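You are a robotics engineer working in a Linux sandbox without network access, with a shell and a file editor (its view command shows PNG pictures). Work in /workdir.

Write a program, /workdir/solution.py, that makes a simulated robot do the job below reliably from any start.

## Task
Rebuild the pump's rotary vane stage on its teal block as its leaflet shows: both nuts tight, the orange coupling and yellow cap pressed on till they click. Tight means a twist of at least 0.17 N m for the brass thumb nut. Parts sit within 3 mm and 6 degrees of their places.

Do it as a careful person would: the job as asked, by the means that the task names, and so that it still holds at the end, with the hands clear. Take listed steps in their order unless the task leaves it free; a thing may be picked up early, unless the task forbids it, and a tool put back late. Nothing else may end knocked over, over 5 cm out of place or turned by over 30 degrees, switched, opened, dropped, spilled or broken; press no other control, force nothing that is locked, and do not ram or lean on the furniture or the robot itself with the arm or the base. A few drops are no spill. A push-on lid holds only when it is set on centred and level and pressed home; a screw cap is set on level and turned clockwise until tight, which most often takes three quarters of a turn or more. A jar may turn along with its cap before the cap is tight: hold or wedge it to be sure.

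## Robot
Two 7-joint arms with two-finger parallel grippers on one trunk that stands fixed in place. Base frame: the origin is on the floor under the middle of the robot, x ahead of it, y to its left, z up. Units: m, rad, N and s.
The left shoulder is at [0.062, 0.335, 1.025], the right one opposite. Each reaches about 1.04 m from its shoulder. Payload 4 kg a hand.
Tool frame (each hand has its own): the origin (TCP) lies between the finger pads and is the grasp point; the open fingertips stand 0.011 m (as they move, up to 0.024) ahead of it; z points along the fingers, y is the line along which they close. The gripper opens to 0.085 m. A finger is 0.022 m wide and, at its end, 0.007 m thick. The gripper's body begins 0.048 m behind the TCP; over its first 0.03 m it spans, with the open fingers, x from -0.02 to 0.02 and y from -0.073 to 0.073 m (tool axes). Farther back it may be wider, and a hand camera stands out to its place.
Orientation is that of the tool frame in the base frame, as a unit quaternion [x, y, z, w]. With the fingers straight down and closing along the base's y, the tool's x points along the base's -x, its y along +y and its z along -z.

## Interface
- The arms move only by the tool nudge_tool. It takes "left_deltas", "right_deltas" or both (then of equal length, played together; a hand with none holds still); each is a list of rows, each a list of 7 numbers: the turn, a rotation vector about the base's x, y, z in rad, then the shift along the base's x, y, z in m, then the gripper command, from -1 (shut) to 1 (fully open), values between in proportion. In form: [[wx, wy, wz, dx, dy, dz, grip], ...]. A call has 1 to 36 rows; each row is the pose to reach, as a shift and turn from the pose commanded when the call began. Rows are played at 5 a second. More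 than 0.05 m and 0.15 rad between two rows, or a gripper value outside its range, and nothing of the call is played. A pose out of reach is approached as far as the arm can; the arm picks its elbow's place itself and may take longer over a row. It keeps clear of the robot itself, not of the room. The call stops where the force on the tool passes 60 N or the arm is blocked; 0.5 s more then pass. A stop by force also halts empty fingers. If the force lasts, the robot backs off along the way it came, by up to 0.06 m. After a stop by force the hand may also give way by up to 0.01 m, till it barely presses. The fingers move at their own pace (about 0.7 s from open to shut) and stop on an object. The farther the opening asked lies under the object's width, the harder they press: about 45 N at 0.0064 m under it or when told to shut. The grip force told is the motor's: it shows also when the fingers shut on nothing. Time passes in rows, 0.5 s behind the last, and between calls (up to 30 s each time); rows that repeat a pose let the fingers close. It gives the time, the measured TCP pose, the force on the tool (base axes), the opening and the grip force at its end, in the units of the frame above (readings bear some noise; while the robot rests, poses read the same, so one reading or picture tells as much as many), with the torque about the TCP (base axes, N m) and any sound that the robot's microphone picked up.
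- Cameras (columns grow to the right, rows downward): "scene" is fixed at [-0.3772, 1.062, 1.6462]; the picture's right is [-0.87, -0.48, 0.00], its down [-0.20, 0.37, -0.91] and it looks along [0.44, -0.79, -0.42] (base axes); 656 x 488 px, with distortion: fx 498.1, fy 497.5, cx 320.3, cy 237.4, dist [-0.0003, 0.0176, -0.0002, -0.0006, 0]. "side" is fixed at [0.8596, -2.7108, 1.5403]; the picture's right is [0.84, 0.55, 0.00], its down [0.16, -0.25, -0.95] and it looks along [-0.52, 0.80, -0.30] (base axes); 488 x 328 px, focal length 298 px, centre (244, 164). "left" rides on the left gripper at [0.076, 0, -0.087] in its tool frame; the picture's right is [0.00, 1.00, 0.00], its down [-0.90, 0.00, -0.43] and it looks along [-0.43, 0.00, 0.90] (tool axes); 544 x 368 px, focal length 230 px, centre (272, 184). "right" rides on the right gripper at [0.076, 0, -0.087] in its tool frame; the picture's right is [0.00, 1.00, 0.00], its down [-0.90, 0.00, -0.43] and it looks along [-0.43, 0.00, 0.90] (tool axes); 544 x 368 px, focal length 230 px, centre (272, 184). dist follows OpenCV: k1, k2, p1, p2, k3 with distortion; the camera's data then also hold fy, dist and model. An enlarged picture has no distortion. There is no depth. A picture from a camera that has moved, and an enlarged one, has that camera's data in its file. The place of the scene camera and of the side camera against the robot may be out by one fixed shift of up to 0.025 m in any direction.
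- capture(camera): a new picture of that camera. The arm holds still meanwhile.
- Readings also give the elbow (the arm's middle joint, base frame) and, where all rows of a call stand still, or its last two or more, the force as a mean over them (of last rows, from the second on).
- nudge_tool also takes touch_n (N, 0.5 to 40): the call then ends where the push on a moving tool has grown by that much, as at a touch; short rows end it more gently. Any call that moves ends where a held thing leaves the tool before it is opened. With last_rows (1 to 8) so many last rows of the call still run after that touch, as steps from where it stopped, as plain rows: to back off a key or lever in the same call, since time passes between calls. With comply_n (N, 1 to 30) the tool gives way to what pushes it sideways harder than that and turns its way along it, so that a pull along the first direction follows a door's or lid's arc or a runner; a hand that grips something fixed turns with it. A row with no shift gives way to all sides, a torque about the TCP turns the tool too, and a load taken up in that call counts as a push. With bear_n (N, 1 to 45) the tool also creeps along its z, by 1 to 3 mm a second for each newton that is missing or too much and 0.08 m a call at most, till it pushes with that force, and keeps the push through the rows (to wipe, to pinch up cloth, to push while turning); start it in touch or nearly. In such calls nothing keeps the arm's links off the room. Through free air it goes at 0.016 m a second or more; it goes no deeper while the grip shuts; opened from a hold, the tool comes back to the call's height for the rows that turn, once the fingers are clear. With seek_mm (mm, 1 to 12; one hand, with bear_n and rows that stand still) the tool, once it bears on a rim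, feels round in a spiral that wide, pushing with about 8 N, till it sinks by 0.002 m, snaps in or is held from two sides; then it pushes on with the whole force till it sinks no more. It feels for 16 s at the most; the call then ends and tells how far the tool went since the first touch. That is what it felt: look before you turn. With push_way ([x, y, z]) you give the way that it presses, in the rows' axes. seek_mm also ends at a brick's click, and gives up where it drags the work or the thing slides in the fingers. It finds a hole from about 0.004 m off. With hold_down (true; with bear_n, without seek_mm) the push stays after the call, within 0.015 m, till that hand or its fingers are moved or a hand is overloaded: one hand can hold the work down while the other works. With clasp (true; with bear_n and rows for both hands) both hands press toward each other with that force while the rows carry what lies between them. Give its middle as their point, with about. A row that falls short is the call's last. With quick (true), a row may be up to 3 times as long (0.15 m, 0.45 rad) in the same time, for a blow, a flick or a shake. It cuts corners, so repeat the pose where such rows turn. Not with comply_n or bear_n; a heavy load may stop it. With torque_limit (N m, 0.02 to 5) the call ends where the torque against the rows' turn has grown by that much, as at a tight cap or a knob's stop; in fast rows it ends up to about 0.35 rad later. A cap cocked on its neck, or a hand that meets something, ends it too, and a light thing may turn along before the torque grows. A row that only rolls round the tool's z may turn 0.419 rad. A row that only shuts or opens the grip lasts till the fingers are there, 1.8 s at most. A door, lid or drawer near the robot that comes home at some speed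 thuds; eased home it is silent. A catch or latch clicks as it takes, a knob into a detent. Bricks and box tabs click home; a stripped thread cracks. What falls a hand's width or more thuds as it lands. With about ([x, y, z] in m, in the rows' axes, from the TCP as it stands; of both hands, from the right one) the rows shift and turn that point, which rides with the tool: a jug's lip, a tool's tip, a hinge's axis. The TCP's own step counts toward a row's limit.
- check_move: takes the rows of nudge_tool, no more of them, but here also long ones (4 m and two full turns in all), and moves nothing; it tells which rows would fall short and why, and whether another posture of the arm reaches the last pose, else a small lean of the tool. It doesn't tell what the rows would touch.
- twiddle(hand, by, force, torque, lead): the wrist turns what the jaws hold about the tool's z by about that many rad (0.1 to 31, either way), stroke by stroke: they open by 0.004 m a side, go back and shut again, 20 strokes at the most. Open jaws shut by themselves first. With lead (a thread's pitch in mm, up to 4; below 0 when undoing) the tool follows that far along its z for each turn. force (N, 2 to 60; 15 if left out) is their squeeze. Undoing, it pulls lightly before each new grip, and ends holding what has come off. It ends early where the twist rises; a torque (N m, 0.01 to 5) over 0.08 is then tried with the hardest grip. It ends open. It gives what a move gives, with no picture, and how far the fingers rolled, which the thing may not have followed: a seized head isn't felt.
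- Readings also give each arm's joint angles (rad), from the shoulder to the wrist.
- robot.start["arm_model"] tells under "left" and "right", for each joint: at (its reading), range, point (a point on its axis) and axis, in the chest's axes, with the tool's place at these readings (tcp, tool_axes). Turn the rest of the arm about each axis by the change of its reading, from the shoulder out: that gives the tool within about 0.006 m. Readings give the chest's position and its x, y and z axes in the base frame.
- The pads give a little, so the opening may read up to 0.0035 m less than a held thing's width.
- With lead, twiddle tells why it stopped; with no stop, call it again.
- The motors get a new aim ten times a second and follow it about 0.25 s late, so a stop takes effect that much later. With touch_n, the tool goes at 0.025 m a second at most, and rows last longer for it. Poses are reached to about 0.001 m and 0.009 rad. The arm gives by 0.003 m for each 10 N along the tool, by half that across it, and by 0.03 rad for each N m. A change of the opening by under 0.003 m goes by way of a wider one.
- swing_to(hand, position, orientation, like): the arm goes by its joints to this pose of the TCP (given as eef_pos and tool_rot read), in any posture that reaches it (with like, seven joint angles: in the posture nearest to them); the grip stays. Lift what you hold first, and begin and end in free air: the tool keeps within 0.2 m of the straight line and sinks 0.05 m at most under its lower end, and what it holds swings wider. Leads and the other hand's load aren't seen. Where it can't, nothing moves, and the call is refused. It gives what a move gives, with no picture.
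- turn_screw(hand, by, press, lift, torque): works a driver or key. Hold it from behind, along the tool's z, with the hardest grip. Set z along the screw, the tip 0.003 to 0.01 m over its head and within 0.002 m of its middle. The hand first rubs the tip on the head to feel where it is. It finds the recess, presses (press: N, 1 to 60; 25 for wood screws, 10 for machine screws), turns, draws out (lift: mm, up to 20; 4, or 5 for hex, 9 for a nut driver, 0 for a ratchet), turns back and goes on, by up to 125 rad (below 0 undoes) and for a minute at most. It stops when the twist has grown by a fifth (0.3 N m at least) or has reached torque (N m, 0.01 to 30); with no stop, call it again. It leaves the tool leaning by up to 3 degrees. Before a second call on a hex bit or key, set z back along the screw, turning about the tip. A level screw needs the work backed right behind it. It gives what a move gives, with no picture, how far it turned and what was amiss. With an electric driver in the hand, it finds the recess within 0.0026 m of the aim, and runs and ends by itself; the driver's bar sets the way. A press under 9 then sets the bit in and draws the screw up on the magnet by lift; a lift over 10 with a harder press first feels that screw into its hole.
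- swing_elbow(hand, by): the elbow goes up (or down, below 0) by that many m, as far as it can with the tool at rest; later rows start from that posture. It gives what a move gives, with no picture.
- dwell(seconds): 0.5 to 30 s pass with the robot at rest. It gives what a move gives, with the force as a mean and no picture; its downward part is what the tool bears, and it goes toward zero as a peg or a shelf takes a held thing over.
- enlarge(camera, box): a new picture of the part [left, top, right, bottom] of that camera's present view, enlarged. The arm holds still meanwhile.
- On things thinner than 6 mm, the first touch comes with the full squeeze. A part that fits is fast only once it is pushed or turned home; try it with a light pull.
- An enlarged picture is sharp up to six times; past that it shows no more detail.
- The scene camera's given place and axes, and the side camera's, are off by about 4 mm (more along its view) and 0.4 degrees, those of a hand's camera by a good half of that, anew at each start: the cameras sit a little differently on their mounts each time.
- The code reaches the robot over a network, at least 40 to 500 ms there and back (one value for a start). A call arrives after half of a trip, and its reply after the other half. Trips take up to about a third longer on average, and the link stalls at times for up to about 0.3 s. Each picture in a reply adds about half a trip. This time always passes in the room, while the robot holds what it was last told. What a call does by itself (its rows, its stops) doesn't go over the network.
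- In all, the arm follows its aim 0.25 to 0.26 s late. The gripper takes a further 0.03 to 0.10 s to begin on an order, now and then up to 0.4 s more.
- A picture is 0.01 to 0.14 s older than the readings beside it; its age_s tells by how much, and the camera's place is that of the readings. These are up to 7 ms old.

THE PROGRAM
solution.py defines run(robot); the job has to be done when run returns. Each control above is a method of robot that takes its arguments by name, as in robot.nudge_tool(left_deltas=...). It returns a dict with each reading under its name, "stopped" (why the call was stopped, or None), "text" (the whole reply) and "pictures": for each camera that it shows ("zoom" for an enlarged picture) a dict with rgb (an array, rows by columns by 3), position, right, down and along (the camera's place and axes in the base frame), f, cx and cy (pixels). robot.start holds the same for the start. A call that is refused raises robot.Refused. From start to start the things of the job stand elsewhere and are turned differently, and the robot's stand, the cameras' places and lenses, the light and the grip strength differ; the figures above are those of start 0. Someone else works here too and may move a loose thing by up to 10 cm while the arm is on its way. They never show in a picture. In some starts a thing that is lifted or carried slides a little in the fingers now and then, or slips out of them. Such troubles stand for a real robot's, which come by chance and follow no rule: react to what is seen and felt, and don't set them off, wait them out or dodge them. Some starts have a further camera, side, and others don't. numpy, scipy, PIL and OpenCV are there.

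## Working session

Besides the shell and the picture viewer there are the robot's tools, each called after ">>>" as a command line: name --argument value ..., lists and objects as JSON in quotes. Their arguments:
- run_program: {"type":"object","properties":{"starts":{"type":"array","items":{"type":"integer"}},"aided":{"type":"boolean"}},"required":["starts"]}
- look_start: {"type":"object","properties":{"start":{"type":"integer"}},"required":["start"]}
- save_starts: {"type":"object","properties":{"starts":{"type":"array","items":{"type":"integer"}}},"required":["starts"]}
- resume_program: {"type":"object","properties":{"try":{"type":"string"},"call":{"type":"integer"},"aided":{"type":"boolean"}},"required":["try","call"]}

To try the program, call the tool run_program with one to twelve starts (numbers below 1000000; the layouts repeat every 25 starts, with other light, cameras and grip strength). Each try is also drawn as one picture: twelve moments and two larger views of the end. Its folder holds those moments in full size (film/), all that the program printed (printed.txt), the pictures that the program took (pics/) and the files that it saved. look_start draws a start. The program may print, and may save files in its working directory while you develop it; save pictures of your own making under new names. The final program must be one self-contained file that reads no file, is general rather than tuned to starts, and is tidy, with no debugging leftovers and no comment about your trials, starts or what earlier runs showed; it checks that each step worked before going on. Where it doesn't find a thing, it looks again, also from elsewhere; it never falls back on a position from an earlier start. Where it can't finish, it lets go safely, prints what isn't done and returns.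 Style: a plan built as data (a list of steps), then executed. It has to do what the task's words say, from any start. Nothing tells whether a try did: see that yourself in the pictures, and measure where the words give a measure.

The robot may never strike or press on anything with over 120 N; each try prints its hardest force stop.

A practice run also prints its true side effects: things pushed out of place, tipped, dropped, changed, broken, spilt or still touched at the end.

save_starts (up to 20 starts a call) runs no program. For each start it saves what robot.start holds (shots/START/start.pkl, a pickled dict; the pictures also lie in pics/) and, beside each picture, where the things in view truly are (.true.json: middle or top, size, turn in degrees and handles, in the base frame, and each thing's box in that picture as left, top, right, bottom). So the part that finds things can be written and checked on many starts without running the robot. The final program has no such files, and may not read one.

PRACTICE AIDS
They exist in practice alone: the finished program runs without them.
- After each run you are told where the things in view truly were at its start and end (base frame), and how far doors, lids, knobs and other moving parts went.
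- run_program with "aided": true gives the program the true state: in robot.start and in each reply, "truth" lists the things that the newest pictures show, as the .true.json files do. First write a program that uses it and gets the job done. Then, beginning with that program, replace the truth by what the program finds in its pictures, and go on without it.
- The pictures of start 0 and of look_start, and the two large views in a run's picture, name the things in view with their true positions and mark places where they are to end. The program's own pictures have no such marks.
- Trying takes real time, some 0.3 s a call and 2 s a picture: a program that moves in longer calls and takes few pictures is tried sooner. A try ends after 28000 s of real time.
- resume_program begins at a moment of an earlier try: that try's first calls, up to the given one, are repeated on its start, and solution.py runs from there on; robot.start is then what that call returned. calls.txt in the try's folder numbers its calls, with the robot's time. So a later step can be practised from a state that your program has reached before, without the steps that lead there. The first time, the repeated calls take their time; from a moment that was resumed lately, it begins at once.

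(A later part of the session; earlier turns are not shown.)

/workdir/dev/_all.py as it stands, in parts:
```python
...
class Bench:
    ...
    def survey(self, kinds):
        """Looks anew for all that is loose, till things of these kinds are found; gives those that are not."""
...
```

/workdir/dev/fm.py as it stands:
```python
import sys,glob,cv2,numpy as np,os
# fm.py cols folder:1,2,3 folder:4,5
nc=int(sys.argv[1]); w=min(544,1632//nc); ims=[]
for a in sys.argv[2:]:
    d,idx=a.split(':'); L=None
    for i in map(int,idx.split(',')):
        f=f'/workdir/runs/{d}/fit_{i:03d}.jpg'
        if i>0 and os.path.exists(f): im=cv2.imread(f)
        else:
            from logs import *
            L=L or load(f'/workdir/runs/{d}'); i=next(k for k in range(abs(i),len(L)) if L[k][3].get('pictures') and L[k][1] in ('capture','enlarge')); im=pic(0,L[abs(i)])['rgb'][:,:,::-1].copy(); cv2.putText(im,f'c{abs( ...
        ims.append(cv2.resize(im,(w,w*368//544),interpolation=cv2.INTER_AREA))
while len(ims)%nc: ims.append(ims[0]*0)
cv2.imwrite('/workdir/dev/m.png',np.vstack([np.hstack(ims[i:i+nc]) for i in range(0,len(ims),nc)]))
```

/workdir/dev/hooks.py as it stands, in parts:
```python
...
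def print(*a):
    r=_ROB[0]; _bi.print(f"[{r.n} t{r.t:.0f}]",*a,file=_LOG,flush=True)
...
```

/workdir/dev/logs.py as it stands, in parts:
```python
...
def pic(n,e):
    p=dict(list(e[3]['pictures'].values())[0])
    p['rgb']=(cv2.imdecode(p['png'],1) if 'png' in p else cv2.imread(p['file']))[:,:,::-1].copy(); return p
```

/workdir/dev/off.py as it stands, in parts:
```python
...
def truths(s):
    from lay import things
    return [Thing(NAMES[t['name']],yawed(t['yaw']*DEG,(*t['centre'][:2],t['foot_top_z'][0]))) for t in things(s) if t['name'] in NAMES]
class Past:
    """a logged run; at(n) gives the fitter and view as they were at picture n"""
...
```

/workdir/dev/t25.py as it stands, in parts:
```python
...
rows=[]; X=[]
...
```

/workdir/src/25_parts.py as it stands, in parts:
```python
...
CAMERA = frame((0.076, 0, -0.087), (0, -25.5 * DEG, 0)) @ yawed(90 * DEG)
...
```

View /workdir/dev/m.png

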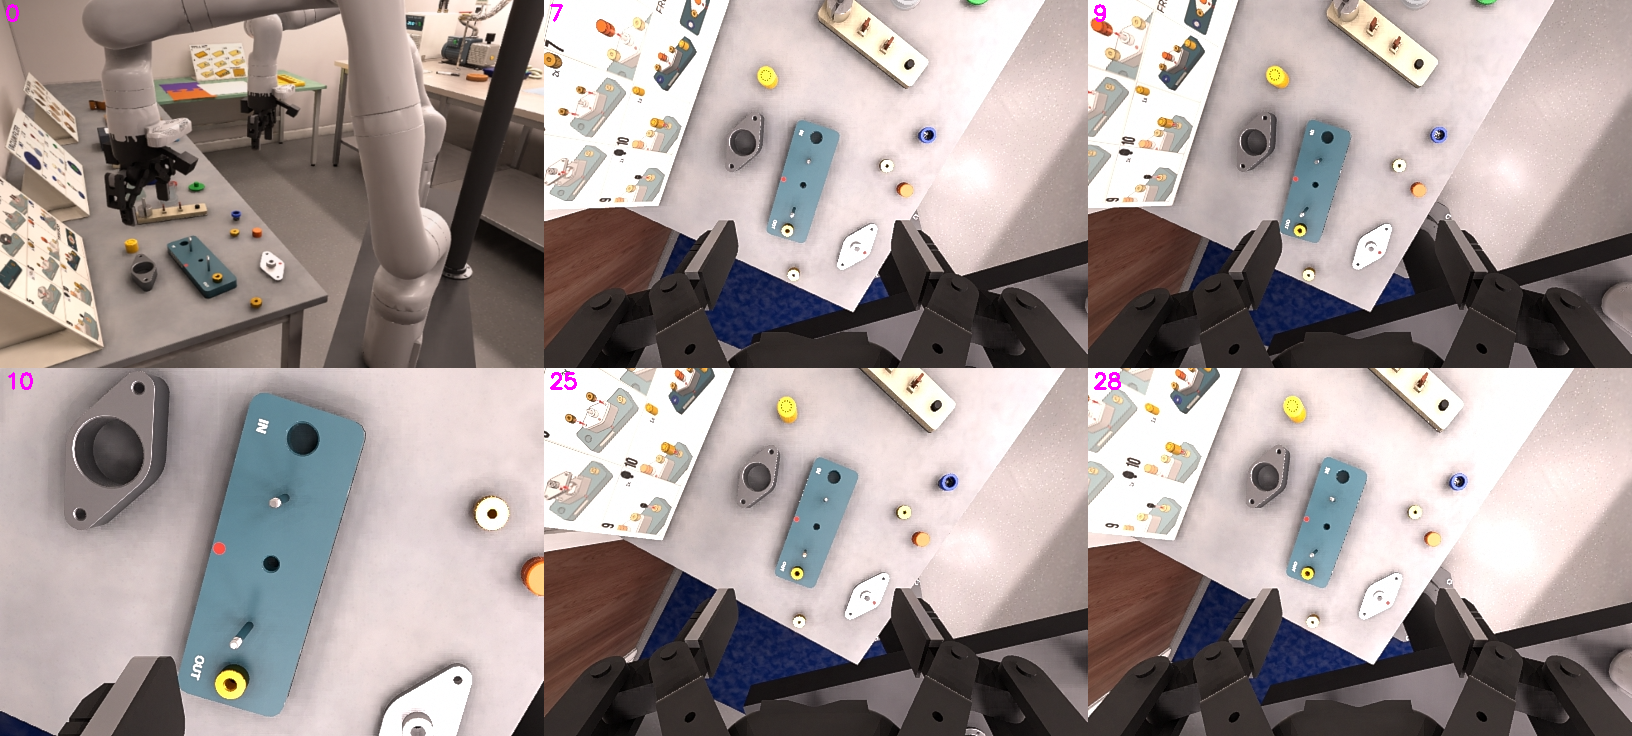

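```bash
cd /workdir && head -60 runs/040_start91/dev.txt | cut -c1-170; ls runs/040_start91/pics | grep png | sed -n 10,90p | tr '\n' ' '
```

```text
[8 t16]     judge block 0.94 [507.51 213.73 737.2 ] yaw 144.5 tilt 0.0
[10 t21]       fit block [-1.54 -3.77 -0.64] [0.   0.   0.09] q=0.97 z=736.6
[12 t24]       fit block [-3.21 -1.7   0.17] [0.   0.   0.08] q=0.96 z=737.4
[14 t27]       fit block [-2.1  -0.22 -0.48] [0.   0.   0.08] q=0.98 z=736.7
[16 t29]       fit block [ 1.65  0.6  -0.7 ] [0.   0.   0.12] q=0.89 z=736.5
[18 t32]       fit block [ 2.03  0.02 -0.7 ] [0.   0.   0.05] q=0.94 z=736.5
[18 t32]   CAL left [ 0.2  -1.5  -4.13] [-3.28  4.52 -1.15] [507.69 211.92 739.84] yaw 144.7 tilt 0.0
[23 t37]     judge block 0.93 [507.9  211.84 739.84] yaw 144.7 tilt 0.0
[24 t37]     judge stator 0.99 [612.6  286.74 739.84] yaw 133.1 tilt 0.0
[25 t37]     judge cover 0.92 [347.94 147.97 739.84] yaw -54.4 tilt 0.0
[26 t37]     judge strainer 0.93 [523.57 -31.9  739.84] yaw 0.0 tilt 0.0
[27 t37]     judge thumb nut 0.71 [433.71  26.19 739.84] yaw 0.0 tilt 0.0
[28 t37]     judge thumb nut 0.43 [696.33 203.79 739.84] yaw 0.0 tilt 0.0
[33 t52]     judge cap 0.65 [704.42 208.79 739.84] yaw 0.0 tilt 0.0
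[34 t52]     judge thumb nut 0.96 [491.03  49.94 739.84] yaw 0.0 tilt 0.0
[43 t64]     judge rotor stand 0.33 [706.96  16.73 739.84] yaw 127.1 tilt 0.0
[44 t64]     judge cap 0.95 [704.32 208.98 739.84] yaw 0.0 tilt 0.0
[56 t82] Not seen so far: rotor stand
[56 t82] Not seen so far: rotor
[56 t82] Not seen so far: vane
[56 t82] Not seen so far: coupling
[56 t82] Not seen so far: poppet
[56 t82]   CHOOSE stator ('left', 'twist -42 lean 0') 0.0s
[58 t87]       fit stator [-0.12  0.22  0.  ] [0.   0.   0.05] q=0.99 z=739.8
[59 t91]       feel 5 True [ 0.31 -0.71  0.34] [ 0.1 -0.1 -0.8]
[60 t91]       fit stator [ 0.51 -0.07  0.  ] [0.   0.   0.09] q=0.99 z=739.8
[61 t92]       feel 5 True [ 0.21 -1.11  0.48] [ 0.5 -0.1  0.7]
[62 t94]       feel 5 True [ 0.01 -0.81  1.18] [-0.4 -0.6 -0.2]
[64 t96]       fit stator [ 0.   -1.22  0.  ] [0.   0.   0.05] q=0.97 z=739.8
[64 t96]   TAKEN stator 0.0583 [ 0.86  0.1  -1.71] yaw 0.1 tilt 0.2
[65 t98]       feel 12 True [-0.31 -1.69  0.61] [ 0.1 -1.6 -0.1]
[66 t100]   the stator has slipped out of the fingers
[71 t104]     judge block 0.28 [507.8  211.94 739.84] yaw 144.7 tilt 0.0
[72 t104]     judge block 0.26 [507.74 212.02 739.84] yaw 144.7 tilt 0.0
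[73 t104]     judge rotor stand 0.19 [707.2   16.64 739.84] yaw 127.1 tilt 0.0
[74 t104]     judge cover 0.84 [347.65 148.1  739.84] yaw -54.3 tilt 0.0
[75 t104]     judge cap 0.33 [704.57 208.9  739.84] yaw 0.0 tilt 0.0
[76 t104]     judge cap 0.34 [704.56 208.88 739.84] yaw 0.0 tilt 0.0
[77 t104]     judge strainer 0.93 [523.58 -31.81 739.84] yaw 0.0 tilt 0.0
[78 t104]     judge thumb nut 0.42 [491.15  50.04 739.84] yaw 0.0 tilt 0.0
[79 t104]     judge thumb nut 0.43 [491.12  50.07 739.84] yaw 0.0 tilt 0.0
[80 t104]     judge thumb nut 0.13 [709.42 209.62 739.84] yaw 0.0 tilt 0.0
[81 t104]     judge thumb nut 0.12 [709.34 209.46 739.84] yaw 0.0 tilt 0.0
[82 t104]     judge thumb nut 0.44 [491.14  50.08 739.84] yaw 0.0 tilt 0.0
[83 t104]     judge thumb nut 0.42 [491.12  50.07 739.84] yaw 0.0 tilt 0.0
[84 t104]     judge thumb nut 0.41 [491.15  50.05 739.84] yaw 0.0 tilt 0.0
[85 t104]     judge thumb nut 0.13 [709.36 209.53 739.84] yaw 0.0 tilt 0.0
[86 t104]     judge thumb nut 0.11 [709.42 209.58 739.84] yaw 0.0 tilt 0.0
[87 t104]     judge stator 1.00 [611.82 289.52 738.53] yaw 132.8 tilt 0.0
[91 t123]     judge stator 0.99 [611.57 289.28 738.73] yaw 132.5 tilt 0.0
[91 t123]     judge stator 0.99 [611.62 289.28 738.83] yaw 132.5 tilt 0.0
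[91 t123]     judge stator 0.22 [611.33 255.47 767.89] yaw 124.2 tilt 90.0
[91 t123]   EXAMINE stator [611.74 289.19 739.84] yaw 132.7 tilt 0.0
[91 t123]   CHOOSE stator None 0.1s
[91 t123]   CHOOSE stator None 0.8s
[91 t123]   CHOOSE stator None 0.0s
[91 t123]   CHOOSE stator None 0.0s
[91 t123]   CHOOSE stator ('left', 'twist -43 lean 0') 0.0s
[93 t139]       fit stator [0.23 0.39 0.  ] [0.   0.   0.12] q=0.99 z=739.8
[94 t143]       feel 5 True [-0.54  2.29 -1.46] [ 0.   0.  -0.1]
018_zoom.png 020_zoom.png 023_zoom.png 025_left.png 028_left.png 029_zoom.png 030_zoom.png 031_zoom.png 033_zoom.png 034_zoom.png 035_zoom.png 038_left.png 040_left.png 041_zoom.png 042_zoom.png 045_left.png 047_left.png 050_left.png 052_left.png 053_zoom.png 054_zoom.png 057_left.png 059_left.png 062_left.png 064_left.png 067_left.png 069_left.png 072_zoom.png 074_zoom.png 079_zoom.png 084_left.png 086_left.png 087_zoom.png 088_zoom.png 090_zoom.png 091_zoom.png 092_zoom.png 093_zoom.png 094_zoom.png 095_zoom.png 096_zoom.png 097_zoom.png 098_zoom.png 099_zoom.png 1000_left.png 1002_left.png 1003_zoom.png 1004_zoom.png 1005_zoom.png 1006_zoom.png 1007_zoom.png 1008_zoom.png 1009_zoom.png 100_zoom.png 1010_zoom.png 1011_zoom.png 1012_zoom.png 1014_left.png 1016_left.png 1017_zoom.png 1018_zoom.png 1019_zoom.png 101_zoom.png 1020_zoom.png 1022_zoom.png 1023_zoom.png 1024_zoom.png 1026_left.png 1028_left.png 1029_zoom.png 102_zoom.png 1030_zoom.png 1032_left.png 1034_left.png 1035_zoom.png 1036_zoom.png 1037_zoom.png 1038_zoom.png 1039_zoom.png 103_zoom.png 1040_zoom.png 
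```

```bash
cd /workdir && python3 dev/fm.py 4 040_start91:23,24,25,26,27,28,32,33,34,38,42,43,44,48,52,56
```

```text
(no output)
```

View /workdir/dev/m.png

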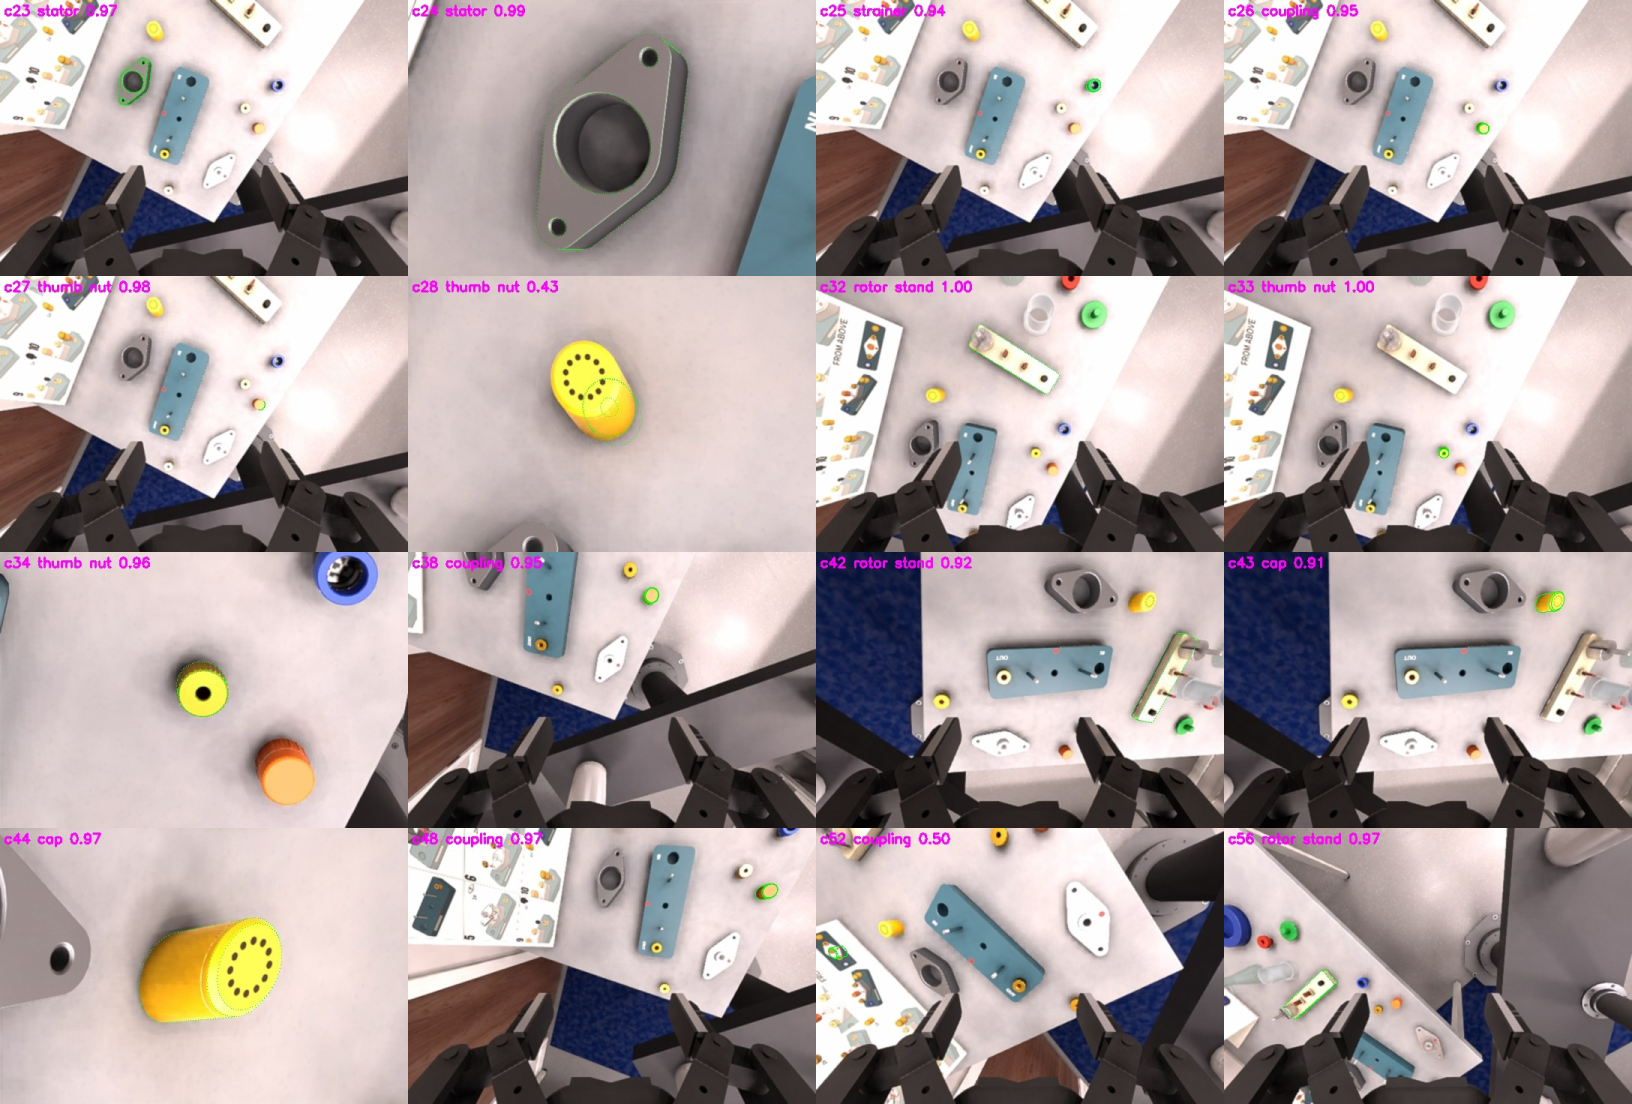

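```bash
cd /workdir && cat > dev/t30.py <<'E'
import glob,cv2,numpy as np,os,re
seen=set(); rows=[]
for d in sorted(glob.glob('runs/0*_start*')):
    s=d.split('start')[-1]
    if s in seen or int(d[5:8])<14: continue
    fs=[f for f in sorted(glob.glob(d+'/pics/0[0-4]*_left.png')+glob.glob(d+'/pics/0[0-4]*_right.png')) if '000_' not in f]
    if len(fs)<3: continue
    seen.add(s)
    im=cv2.imread(fs[2])[:,:,::-1].astype(np.float32)
    few=im[::4,::4].reshape(-1,3)
    grey = few[(few.min(1) > 0.76 * few.max(1)) & (few.min(1) > 45) & (few.max(1) < 215)]
    c=im[60:200:3,180:360:3].reshape(-1,3)
    rows.append((np.median(c,0).mean(),d,np.median(c,0),np.median(grey,0),(c.max(1)>250).mean(),im.mean()))
for r in sorted(rows,key=lambda r:r[0]): print(r[1][5:],r[2],r[3],'%.2f %.0f'%r[4:])
E
python3 dev/t30.py
```

```text
016_start22 [97. 86. 73.] [107.  96.  83.] 0.00 79
015_start2 [91. 94. 92.] [106. 110. 108.] 0.00 85
032_start82 [104.  99.  93.] [120. 114. 108.] 0.00 88
016_start17 [107. 102.  95.] [118. 111. 102.] 0.00 77
040_start89 [105. 104. 101.] [125. 124. 121.] 0.00 91
032_start77 [100. 105. 107.] [111. 116. 117.] 0.00 90
015_start4 [109. 105. 100.] [129. 125. 120.] 0.00 105
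024_start38 [114. 107.  97.] [129. 121. 110.] 0.00 101
015_start9 [113. 111. 105.] [126. 125. 119.] 0.00 101
040_start93 [109. 110. 112.] [132. 132. 135.] 0.00 111
040_start97 [115. 112. 104.] [128. 124. 115.] 0.00 93
025_start64 [111. 111. 110.] [128. 128. 127.] 0.00 96
015_start12 [114. 114. 111.] [120. 120. 116.] 0.01 87
024_start44 [115.5 114.  113. ] [119. 118. 117.] 0.00 86
015_start0 [121. 118. 106.] [130. 127. 115.] 0.00 104
024_start39 [125. 115. 106.] [141. 130. 122.] 0.00 98
016_start21 [118. 116. 115.] [123. 122. 122.] 0.00 90
015_start7 [115. 116. 120.] [128. 129. 133.] 0.00 100
040_start95 [121. 115. 115.] [126. 122. 121.] 0.01 107
040_start94 [127. 117. 109.] [131. 121. 113.] 0.00 90
040_start88 [122.  122.  113.5] [133. 132. 124.] 0.00 110
024_start23 [119. 121. 118.] [127. 130. 127.] 0.00 103
016_start16 [118. 119. 123.] [124. 125. 128.] 0.00 94
016_start18 [128. 121. 111.] [139. 132. 121.] 0.01 114
024_start24 [121. 123. 118.] [123. 126. 119.] 0.00 97
025_start72 [118. 122. 122.] [127. 131. 131.] 0.00 101
040_start90 [124. 120. 120.] [137. 132. 131.] 0.00 106
016_start20 [137. 120. 112.] [145. 128. 117.] 0.01 113
040_start87 [126. 123. 121.] [132. 129. 126.] 0.00 95
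032_start84 [126. 123. 122.] [149. 145. 144.] 0.01 120
037_start1025 [126. 126. 121.] [137. 135. 131.] 0.00 116
025_start69 [121. 128. 127.] [126. 133. 132.] 0.00 93
025_start63 [131. 128. 118.] [147. 143. 133.] 0.00 116
016_start19 [130. 128. 122.] [132. 130. 124.] 0.00 91
024_start40 [130. 128. 126.] [142.  139.  136.5] 0.01 111
025_start65 [128. 128. 128.] [139. 138. 136.] 0.01 112
025_start68 [131. 132. 124.] [144. 144. 137.] 0.00 124
037_start1008 [130. 129. 128.] [139. 138. 137.] 0.00 109
032_start80 [131. 133. 124.] [135. 137. 127.] 0.00 101
037_start1033 [135. 131. 122.] [140. 136. 126.] 0.00 110
025_start53 [132. 131. 127.] [138. 137. 133.] 0.00 111
015_start8 [137. 133. 122.] [140. 136. 124.] 0.00 111
040_start96 [142. 133. 117.] [151. 142. 126.] 0.01 120
015_start11 [127. 133. 135.] [142. 148. 150.] 0.00 126
024_start41 [133. 131. 131.] [142. 138. 136.] 0.00 108
032_start78 [135. 133. 128.] [143. 140. 135.] 0.00 113
016_start13 [141. 130. 129.] [149. 138. 136.] 0.02 122
032_start83 [135. 139. 131.] [138. 142. 133.] 0.00 111
025_start67 [141. 136. 129.] [145. 140. 131.] 0.01 102
024_start28 [140. 136. 134.] [143. 139. 136.] 0.00 116
025_start70 [145. 138. 130.] [158. 150. 140.] 0.02 129
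015_start6 [143. 141. 135.] [152. 150. 143.] 0.03 129
015_start1 [149. 142. 129.] [164. 157. 142.] 0.04 135
032_start76 [142. 143. 137.] [156. 157. 150.] 0.03 135
015_start5 [156. 142. 126.] [158. 144. 127.] 0.02 108
032_start79 [146. 143. 135.] [160. 157. 147.] 0.02 137
024_start45 [146. 142. 138.] [150. 146. 140.] 0.01 125
016_start14 [149. 145. 135.] [162. 158. 147.] 0.05 121
024_start42 [139. 144. 146.] [145. 150. 149.] 0.01 107
032_start81 [145. 145. 140.] [158. 157. 151.] 0.03 135
024_start43 [157.5 147.  130. ] [168. 157. 138.] 0.09 136
037_start1016 [161. 149. 132.] [147. 135. 121.] 0.00 115
032_start86 [163. 151. 133.] [169. 157. 140.] 0.10 134
024_start46 [160. 149. 139.] [160. 150. 141.] 0.03 132
032_start75 [155. 151. 143.] [141. 136. 129.] 0.00 107
040_start92 [154. 152. 143.] [171. 168. 157.] 0.01 117
025_start66 [153. 151. 147.] [155. 153. 146.] 0.00 120
025_start71 [155. 150. 146.] [160. 156. 153.] 0.00 115
037_start1018 [157. 154. 148.] [170. 167. 162.] 0.08 148
037_start1000 [159. 154. 148.] [140. 136. 131.] 0.00 110
016_start15 [160. 158. 154.] [168. 165. 160.] 0.00 121
040_start98 [165. 159. 148.] [174. 168. 157.] 0.01 137
015_start10 [162. 163. 158.] [165. 166. 160.] 0.03 133
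032_start85 [172. 169. 162.] [173. 170. 162.] 0.04 137
025_start50 [193. 191. 193.] [175. 173. 175.] 0.03 141
040_start91 [205. 191. 190.] [168. 155. 154.] 0.00 152
```

>>> save_starts --starts '[91,2000,2001,2002,2003,2004,2005,2006,2007,2008,2009,2010,2011,2012,2013,2014,2015,2016,2017,2018]'

```text
shots/91: start.pkl, pics/000_scene.true.json, pics/000_right.true.json, pics/000_left.true.json, pics/000_side.true.json
shots/2000: start.pkl, pics/000_scene.true.json, pics/000_right.true.json, pics/000_left.true.json, pics/000_side.true.json
shots/2001: start.pkl, pics/000_scene.true.json, pics/000_right.true.json, pics/000_left.true.json, pics/000_side.true.json
shots/2002: start.pkl, pics/000_scene.true.json, pics/000_right.true.json, pics/000_left.true.json, pics/000_side.true.json
shots/2003: start.pkl, pics/000_scene.true.json, pics/000_right.true.json, pics/000_left.true.json, pics/000_side.true.json
shots/2004: start.pkl, pics/000_scene.true.json, pics/000_right.true.json, pics/000_left.true.json, pics/000_side.true.json
shots/2005: start.pkl, pics/000_scene.true.json, pics/000_right.true.json, pics/000_left.true.json, pics/000_side.true.json
shots/2006: start.pkl, pics/000_scene.true.json, pics/000_right.true.json, pics/000_left.true.json, pics/000_side.true.json
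shots/2007: start.pkl, pics/000_scene.true.json, pics/000_right.true.json, pics/000_left.true.json, pics/000_side.true.json
shots/2008: start.pkl, pics/000_scene.true.json, pics/000_right.true.json, pics/000_left.true.json, pics/000_side.true.json
shots/2009: start.pkl, pics/000_scene.true.json, pics/000_right.true.json, pics/000_left.true.json, pics/000_side.true.json
shots/2010: start.pkl, pics/000_scene.true.json, pics/000_right.true.json, pics/000_left.true.json, pics/000_side.true.json
shots/2011: start.pkl, pics/000_scene.true.json, pics/000_right.true.json, pics/000_left.true.json, pics/000_side.true.json
shots/2012: start.pkl, pics/000_scene.true.json, pics/000_right.true.json, pics/000_left.true.json, pics/000_side.true.json
shots/2013: start.pkl, pics/000_scene.true.json, pics/000_right.true.json, pics/000_left.true.json, pics/000_side.true.json
shots/2014: start.pkl, pics/000_scene.true.json, pics/000_right.true.json, pics/000_left.true.json, pics/000_side.true.json
shots/2015: start.pkl, pics/000_scene.true.json, pics/000_right.true.json, pics/000_left.true.json, pics/000_side.true.json
shots/2016: start.pkl, pics/000_scene.true.json, pics/000_right.true.json, pics/000_left.true.json, pics/000_side.true.json
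shots/2017: start.pkl, pics/000_scene.true.json, pics/000_right.true.json, pics/000_left.true.json, pics/000_side.true.json
shots/2018: start.pkl, pics/000_scene.true.json, pics/000_right.true.json, pics/000_left.true.json, pics/000_side.true.json
```

>>> save_starts --starts '[2025,2050,2075,2100,2125,2150,2175,2041,2066,2091,2116,2141,2166,2191,2035,2060,2085,2110,2135,2160]'

```text
shots/2025: start.pkl, pics/000_scene.true.json, pics/000_right.true.json, pics/000_left.true.json, pics/000_side.true.json
shots/2050: start.pkl, pics/000_scene.true.json, pics/000_right.true.json, pics/000_left.true.json, pics/000_side.true.json
shots/2075: start.pkl, pics/000_scene.true.json, pics/000_right.true.json, pics/000_left.true.json, pics/000_side.true.json
shots/2100: start.pkl, pics/000_scene.true.json, pics/000_right.true.json, pics/000_left.true.json, pics/000_side.true.json
shots/2125: start.pkl, pics/000_scene.true.json, pics/000_right.true.json, pics/000_left.true.json, pics/000_side.true.json
shots/2150: start.pkl, pics/000_scene.true.json, pics/000_right.true.json, pics/000_left.true.json, pics/000_side.true.json
shots/2175: start.pkl, pics/000_scene.true.json, pics/000_right.true.json, pics/000_left.true.json, pics/000_side.true.json
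shots/2041: start.pkl, pics/000_scene.true.json, pics/000_right.true.json, pics/000_left.true.json, pics/000_side.true.json
shots/2066: start.pkl, pics/000_scene.true.json, pics/000_right.true.json, pics/000_left.true.json, pics/000_side.true.json
shots/2091: start.pkl, pics/000_scene.true.json, pics/000_right.true.json, pics/000_left.true.json, pics/000_side.true.json
shots/2116: start.pkl, pics/000_scene.true.json, pics/000_right.true.json, pics/000_left.true.json, pics/000_side.true.json
shots/2141: start.pkl, pics/000_scene.true.json, pics/000_right.true.json, pics/000_left.true.json, pics/000_side.true.json
shots/2166: start.pkl, pics/000_scene.true.json, pics/000_right.true.json, pics/000_left.true.json, pics/000_side.true.json
shots/2191: start.pkl, pics/000_scene.true.json, pics/000_right.true.json, pics/000_left.true.json, pics/000_side.true.json
shots/2035: start.pkl, pics/000_scene.true.json, pics/000_right.true.json, pics/000_left.true.json, pics/000_side.true.json
shots/2060: start.pkl, pics/000_scene.true.json, pics/000_right.true.json, pics/000_left.true.json, pics/000_side.true.json
shots/2085: start.pkl, pics/000_scene.true.json, pics/000_right.true.json, pics/000_left.true.json, pics/000_side.true.json
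shots/2110: start.pkl, pics/000_scene.true.json, pics/000_right.true.json, pics/000_left.true.json, pics/000_side.true.json
shots/2135: start.pkl, pics/000_scene.true.json, pics/000_right.true.json, pics/000_left.true.json, pics/000_side.true.json
shots/2160: start.pkl, pics/000_scene.true.json, pics/000_right.true.json, pics/000_left.true.json, pics/000_side.true.json
```

```bash
cd /workdir && cat > dev/t31.py <<'E'
import glob,cv2,numpy as np,os,re
rows=[]
for d in glob.glob('shots/*'):
    s=int(d.split('/')[1]); r=[]
    for c in ('left','right','scene'):
        im=cv2.imread(f'{d}/pics/000_{c}.png')[:,:,::-1].astype(np.float32)
        few=im[:250:4,::4].reshape(-1,3)
        grey = few[(few.min(1) > 0.7 * few.max(1)) & (few.min(1) > 45)]
        r.append((np.median(grey,0),(few.max(1)>250).mean()))
    rows.append((s,r))
rows.sort(key=lambda x:max(x[1][0][0].mean(),x[1][1][0].mean()))
for s,r in rows[:6]+rows[-14:]: print(s,s%25,*['%s %.2f'%(a.astype(int),b) for a,b in r])
print('cast')
rows.sort(key=lambda x:max(x[1][k][0][0]/x[1][k][0][2] for k in (0,1)))
for s,r in rows[:4]+rows[-4:]: print(s,s%25,*['%s %.2f'%(a.astype(int),b) for a,b in r])
E
python3 dev/t31.py
```

```text
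2 2 [112 116 114] 0.00 [122 118 114] 0.00 [143 136 130] 0.00
9 9 [121 120 115] 0.00 [108 101  93] 0.00 [140 135 126] 0.00
2008 8 [116 118 124] 0.00 [115 117 116] 0.00 [172 168 163] 0.01
22 22 [120 107  92] 0.00 [121 123 115] 0.00 [131 122 110] 0.00
8 8 [126 122 112] 0.01 [115 111 103] 0.00 [136 126 114] 0.05
7 7 [118 119 123] 0.00 [115 115 121] 0.00 [141 126 123] 0.06
2075 0 [150 151 147] 0.00 [164 164 167] 0.00 [106 108 106] 0.02
2050 0 [160 160 159] 0.00 [171 166 160] 0.00 [85 84 82] 0.04
2009 9 [175 165 159] 0.05 [150 138 130] 0.00 [128 116 110] 0.05
1014 14 [178 167 153] 0.00 [182 170 156] 0.02 [121 112 105] 0.04
1035 10 [184 171 160] 0.02 [125 123 116] 0.00 [128 125 119] 0.05
2003 3 [180 175 167] 0.02 [159 160 155] 0.00 [162 155 146] 0.02
1 1 [176 169 154] 0.04 [188 178 161] 0.03 [149 138 123] 0.00
1010 10 [183 184 170] 0.02 [164 161 151] 0.01 [145 136 125] 0.01
1019 19 [176 179 186] 0.01 [128 132 135] 0.00 [147 142 142] 0.00
2041 16 [199 186 174] 0.07 [171 161 152] 0.01 [113 107 100] 0.00
2025 0 [188 191 190] 0.03 [168 167 166] 0.00 [156 146 138] 0.00
2191 16 [164 167 160] 0.02 [203 202 191] 0.02 [122 123 115] 0.05
1004 4 [206 200 196] 0.08 [139 141 139] 0.00 [192 179 170] 0.04
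91 16 [224 208 206] 0.13 [176 163 151] 0.01 [148 131 122] 0.04
cast
2150 0 [146 153 162] 0.01 [132 139 146] 0.00 [139 144 147] 0.04
1019 19 [176 179 186] 0.01 [128 132 135] 0.00 [147 142 142] 0.00
7 7 [118 119 123] 0.00 [115 115 121] 0.00 [141 126 123] 0.06
1020 20 [134 139 140] 0.00 [132 138 137] 0.00 [177 167 160] 0.06
5 5 [151 144 136] 0.01 [155 142 126] 0.02 [155 140 132] 0.00
20 20 [147 130 119] 0.01 [147 139 134] 0.01 [120 114 110] 0.00
2100 0 [161 146 134] 0.01 [131 114 103] 0.00 [135 122 113] 0.02
22 22 [120 107  92] 0.00 [121 123 115] 0.00 [131 122 110] 0.00
```

```bash
cd /workdir && cat dev/logs.py | head -40; cat dev/hooks.py | head -80; cat > dev/t32a.py <<'E'
# collect survey pictures (before the first grasp) with the true things
from off import *
out=[]
for d in sorted(glob.glob('/workdir/runs/040_*')+glob.glob('/workdir/runs/037_*')+glob.glob('/workdir/runs/025_*')+glob.glob('/workdir/runs/039_start2[02]')):
    run=d.split('/')[-1]; s=int(run.split('start')[1])
    try: P=Past(run)
    except Exception as e: print(run,e); continue
    T=truths(s%25)
    first=next(k for k,e in enumerate(P.L) if e[1]=='nudge_tool' and 'touch_n' in e[2])
    for n in sorted(P.S):
        if n>=first: break
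        S=P.S[n]
        if np.allclose(S['mount'],CAMERA): continue
        out.append((run,n,P.L[n][1],pic(0,P.L[n]),S['mount'],[(t.kind.name,t.pose) for t in T]))
    print(run,len(out),flush=True)
pickle.dump(out,open('/workdir/dev/tmp/survey.pkl','wb'))
E
cd dev && time python3 t32a.py
```

```text
import pickle,glob,cv2,os,numpy as np
np.set_printoptions(precision=4,suppress=True,linewidth=200)
def rundir(n):
    return sorted(glob.glob(f'/workdir/runs/{int(n):03d}_*'))[0] if str(n).isdigit() else n
def load(n):
    d=rundir(n); f=open(d+'/log.pkl','rb'); L=[]
    while True:
        try: L.append(pickle.load(f))
        except Exception: break
    files=sorted(glob.glob(d+'/pics/*.png'),key=lambda s:int(os.path.basename(s).split('_')[0]))
    calls=[e for e in L if e[1] in('capture','enlarge')]
    for e,fn in zip(calls[::-1],files[::-1]):
        list(e[3]['pictures'].values())[0]['file']=fn
    return L
def pic(n,e):
    p=dict(list(e[3]['pictures'].values())[0])
    p['rgb']=(cv2.imdecode(p['png'],1) if 'png' in p else cv2.imread(p['file']))[:,:,::-1].copy(); return p

# ---- development hooks
_wrapped=0
import os as _os, builtins as _bi, traceback as _tb
np.set_printoptions(precision=2, suppress=True, linewidth=200)
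_ROB=[None]; _CNT=[0]; _LOG=open('dev.txt','w'); _QUIET=[0]
def print(*a):
    r=_ROB[0]; _bi.print(f"[{r.n} t{r.t:.0f}]",*a,file=_LOG,flush=True)
def _draw(v,things,others,label):
    im=np.clip(v.rgb,0,255).astype(np.uint8).copy()
    for u in v.edges(things,others)[1]: cv2.circle(im,tuple(int(c) for c in np.round(u)),0,(0,255,0),-1)
    cv2.putText(im,f'c{_ROB[0].n} {label}',(5,20),0,0.6,(255,0,255),2)
    cv2.imwrite(f'fit_{_ROB[0].n:03d}.jpg',im[:,:,::-1],[cv2.IMWRITE_JPEG_QUALITY,88])
_refine=refine; _BEST=[-1,0]
def refine(things, views, others, motion, *a, **k):
    fit=_refine(things, views, others, motion, *a, **k)
    m=moved(things,fit.motion); n=_ROB[0].n
    if _BEST[0]!=n or fit.quality>_BEST[1]:
        _BEST[:]=n,fit.quality; _draw(views[-1],m,others,f'{things[0].kind.name} {fit.quality:.2f}')
    if not _QUIET[0]: print('      fit',things[0].kind.name,(m[0].middle-things[0].middle)/MM,turn_between(np.eye(4),fit.motion)/DEG,f'q={fit.quality:.2f} z={m[0].pose[2,3]/MM:.1f}')
    return fit
def _wrap(cls,name,after=None,quiet=False,before=None):
    if not hasattr(cls,name): return
    f=getattr(cls,name)
    def g(*a,**k):
        b=before(*a,**k) if before else None
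        _QUIET[0]+=quiet
        try: r=f(*a,**k)
        finally: _QUIET[0]-=quiet
        if after: after(r,b,*a,**k)
        return r
    setattr(cls,name,g)
def _p(T): return 'None' if T is None else f"{T[:3,3]/MM} yaw {bearing(T[:,0])/DEG:.1f} tilt {tilt_of(T)/DEG:.1f}"
_wrap(Bench,'judge',lambda r,b,s,t,p,v,*a,**k: v.f>v.arm.lens['f']*1.01 and print('    judge',t.kind.name,f'{r[0]:.2f}',_p(r[1])),True)
_wrap(Bench,'calibrate',lambda r,b,s,arm: b or print('  CAL',arm.side,(inverse(CAMERA)@arm.mount)[:3,3]/MM,turn_between(np.eye(4),inverse(CAMERA)@arm.mount)/MM,_p(s.block.pose)),before=lambda s,arm: arm.calibrated)
_wrap(Fitter,'choose',lambda r,b,s,t,*a,**k: print('  CHOOSE',t.kind.name,r and (r[0].side,f"twist {r[0].twist(t.pose@r[1].tool)/DEG:.0f} lean {180-tilt_of(t.pose@r[1].tool)/DEG:.0f}"),f'{_tm.process_time()-b:.1f}s'),before=lambda *a,**k:_tm.process_time())
_wrap(Fitter,'take',lambda r,b,s,t,arm,g: print('  TAKEN',t.kind.name,arm.width,_p(g.tool@arm.hold)))
_wrap(Fitter,'check_hold',lambda r,b,s,arm: edge_on(arm) or print('    HOLD',r,(arm.hold-b)[:3,3]/MM,turn_between(b,arm.hold)/DEG,f'q={_BEST[1]:.2f}',arm.width),True,lambda s,arm: arm.hold)
_wrap(Arm,'feel',lambda r,b,arm,goal,f,*a,**k: print('      feel',f,r,(arm.pose-goal)[:3,3]/MM,arm.force))
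_wrap(Arm,'call',lambda r,b,arm,c,**k: (r.get('heard') or c=='twiddle' or 'bear_n' in k) and print('    CALL',c,k.get('bear_n',''),[l[:150] for l in r['text'].split('\n') if not l.startswith(('left','right','chest','t:'))],arm.pose[:3,3]/MM,arm.force))
_wrap(Fitter,'set_down',lambda r,b,s,arm: print('  SETDOWN',b.kind.name,_p(b.pose)),before=lambda s,arm: arm.load)
_wrap(Bench,'examine',lambda r,b,s,t: print('  EXAMINE',t.kind.name,_p(t.pose)),True)
_wrap(Fitter,'sighting',lambda r,b,s,arm,st,t: print('  INSPECT',st.kind.name,_p(r),f'q={_BEST[1]:.2f}'),True)
import sys as _sys
_B=[]; _SN=open('snaps.pkl','wb'); _CL=[None]
_wrap(Bench,'__init__',lambda r,b,s,*a: _B.append(s))
def _snap(r,b,arm,*a):
    fr=_sys._getframe(); names=[]
    while fr: names.append(fr.f_code.co_name); fr=fr.f_back
    b=_B[0]
    _pk.dump((_ROB[0].n,dict(side=arm.side,width=arm.width,mount=arm.mount,table=b.table,hold=arm.hold,load=b.things.index(arm.load) if arm.load else None,
      things=[(t.kind.name,t.pose,t.fitted,t.last_seen) for t in b.things],clutter=None if b.clutter is _CL[0] else b.clutter,ground=list(b.ground),why=[x for x in names if x not in('g','_snap','close_up')][0])),_SN); _SN.flush(); _CL[0]=b.clutter
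_wrap(Arm,'view',_snap)
# recovery drill: the test itself opens the fingers on the way
_ALWAYS=(); _DROP=0; _DONE=set(); _RNG=[]
_play=Arm.play
def _dplay(arm,poses,free=True,**k):
    if _DROP and arm.load and len(poses)>8 and not k and _sys._getframe(2).f_code.co_name=='travel' and arm.load not in _DONE:
        if not _RNG: _RNG.append(np.random.default_rng(int(arm.lens['rgb'].sum())+_SEED))
        _DONE.add(arm.load)
        if _RNG[0].random()<_DROP or arm.load.kind in _ALWAYS:
            n=int(_RNG[0].integers(2,len(poses)+1)); g=2*(arm.width+0.012)/WIDEST-1; load,arm.load=arm.load,None
            rows=[[*map(float,(*turn_between(arm.aim,p),*(p-arm.aim)[:3,3],g if i>=n-2 else -1))] for i,p in enumerate(poses[:n+1])]
            arm.call('nudge_tool',**{arm.side+'_deltas':rows}); arm.rebase(); load.pose=arm.pose@arm.hold
            raise Gone(load,f'DRILL dropped in row {n} of {len(poses)} at {load.middle/MM}')
    return _play(arm,poses,free,**k)
Arm.play=_dplay; _SEED=0
_wrap(Fitter,'drag_clear',lambda r,b,s,t: print('  DRAG',t.kind.name,_p(t.pose),s.bench.way_out(t)/MM))
_FORCEDRAG=0; _DRAGGED=set(); _nm=Fitter.next_move
def _next(s,st,t):
    if _FORCEDRAG and tilt_of(t.pose)>0.5 and t not in _DRAGGED: _DRAGGED.add(t); return None
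    return _nm(s,st,t)
Fitter.next_move=_next
_FORCEWIPE=0; _WIPED=set(); _ins=Fitter.inspect
def _inspect(s,arm,st,t):
    r=_ins(s,arm,st,t)
    if r and _FORCEWIPE and st.kind is VANE and t not in _WIPED and abs((inverse(s.bench.fitted(ROTOR).pose)@t.pose)[0,3])>_FORCEWIPE*MM: _WIPED.add(t); return False
    return r
Fitter.inspect=_inspect
_wrap(Fitter,'turn_rotor',lambda r,b,s,*a: print('  TURNED',np.array(a)/DEG,f'{r/DEG:.1f} q={_BEST[1]:.2f}'))
025_start50 21
025_start53 49
025_start63 72
025_start64 94
025_start65 114
025_start66 134
025_start67 156
025_start68 174
025_start69 192
025_start70 221
025_start71 243
025_start72 261
037_start1000 280
037_start1008 312
037_start1016 334
037_start1018 352
037_start1025 381
037_start1033 409
037_start77 430
037_start80 458
039_start20 482
039_start22 506
040_start87 525
040_start88 545
040_start89 565
040_start90 588
040_start91 613
040_start92 636
040_start93 654
040_start94 679
040_start95 706
040_start96 723
040_start97 741
040_start98 766
real	0m6.472s
user	0m4.064s
sys	0m2.304s
```

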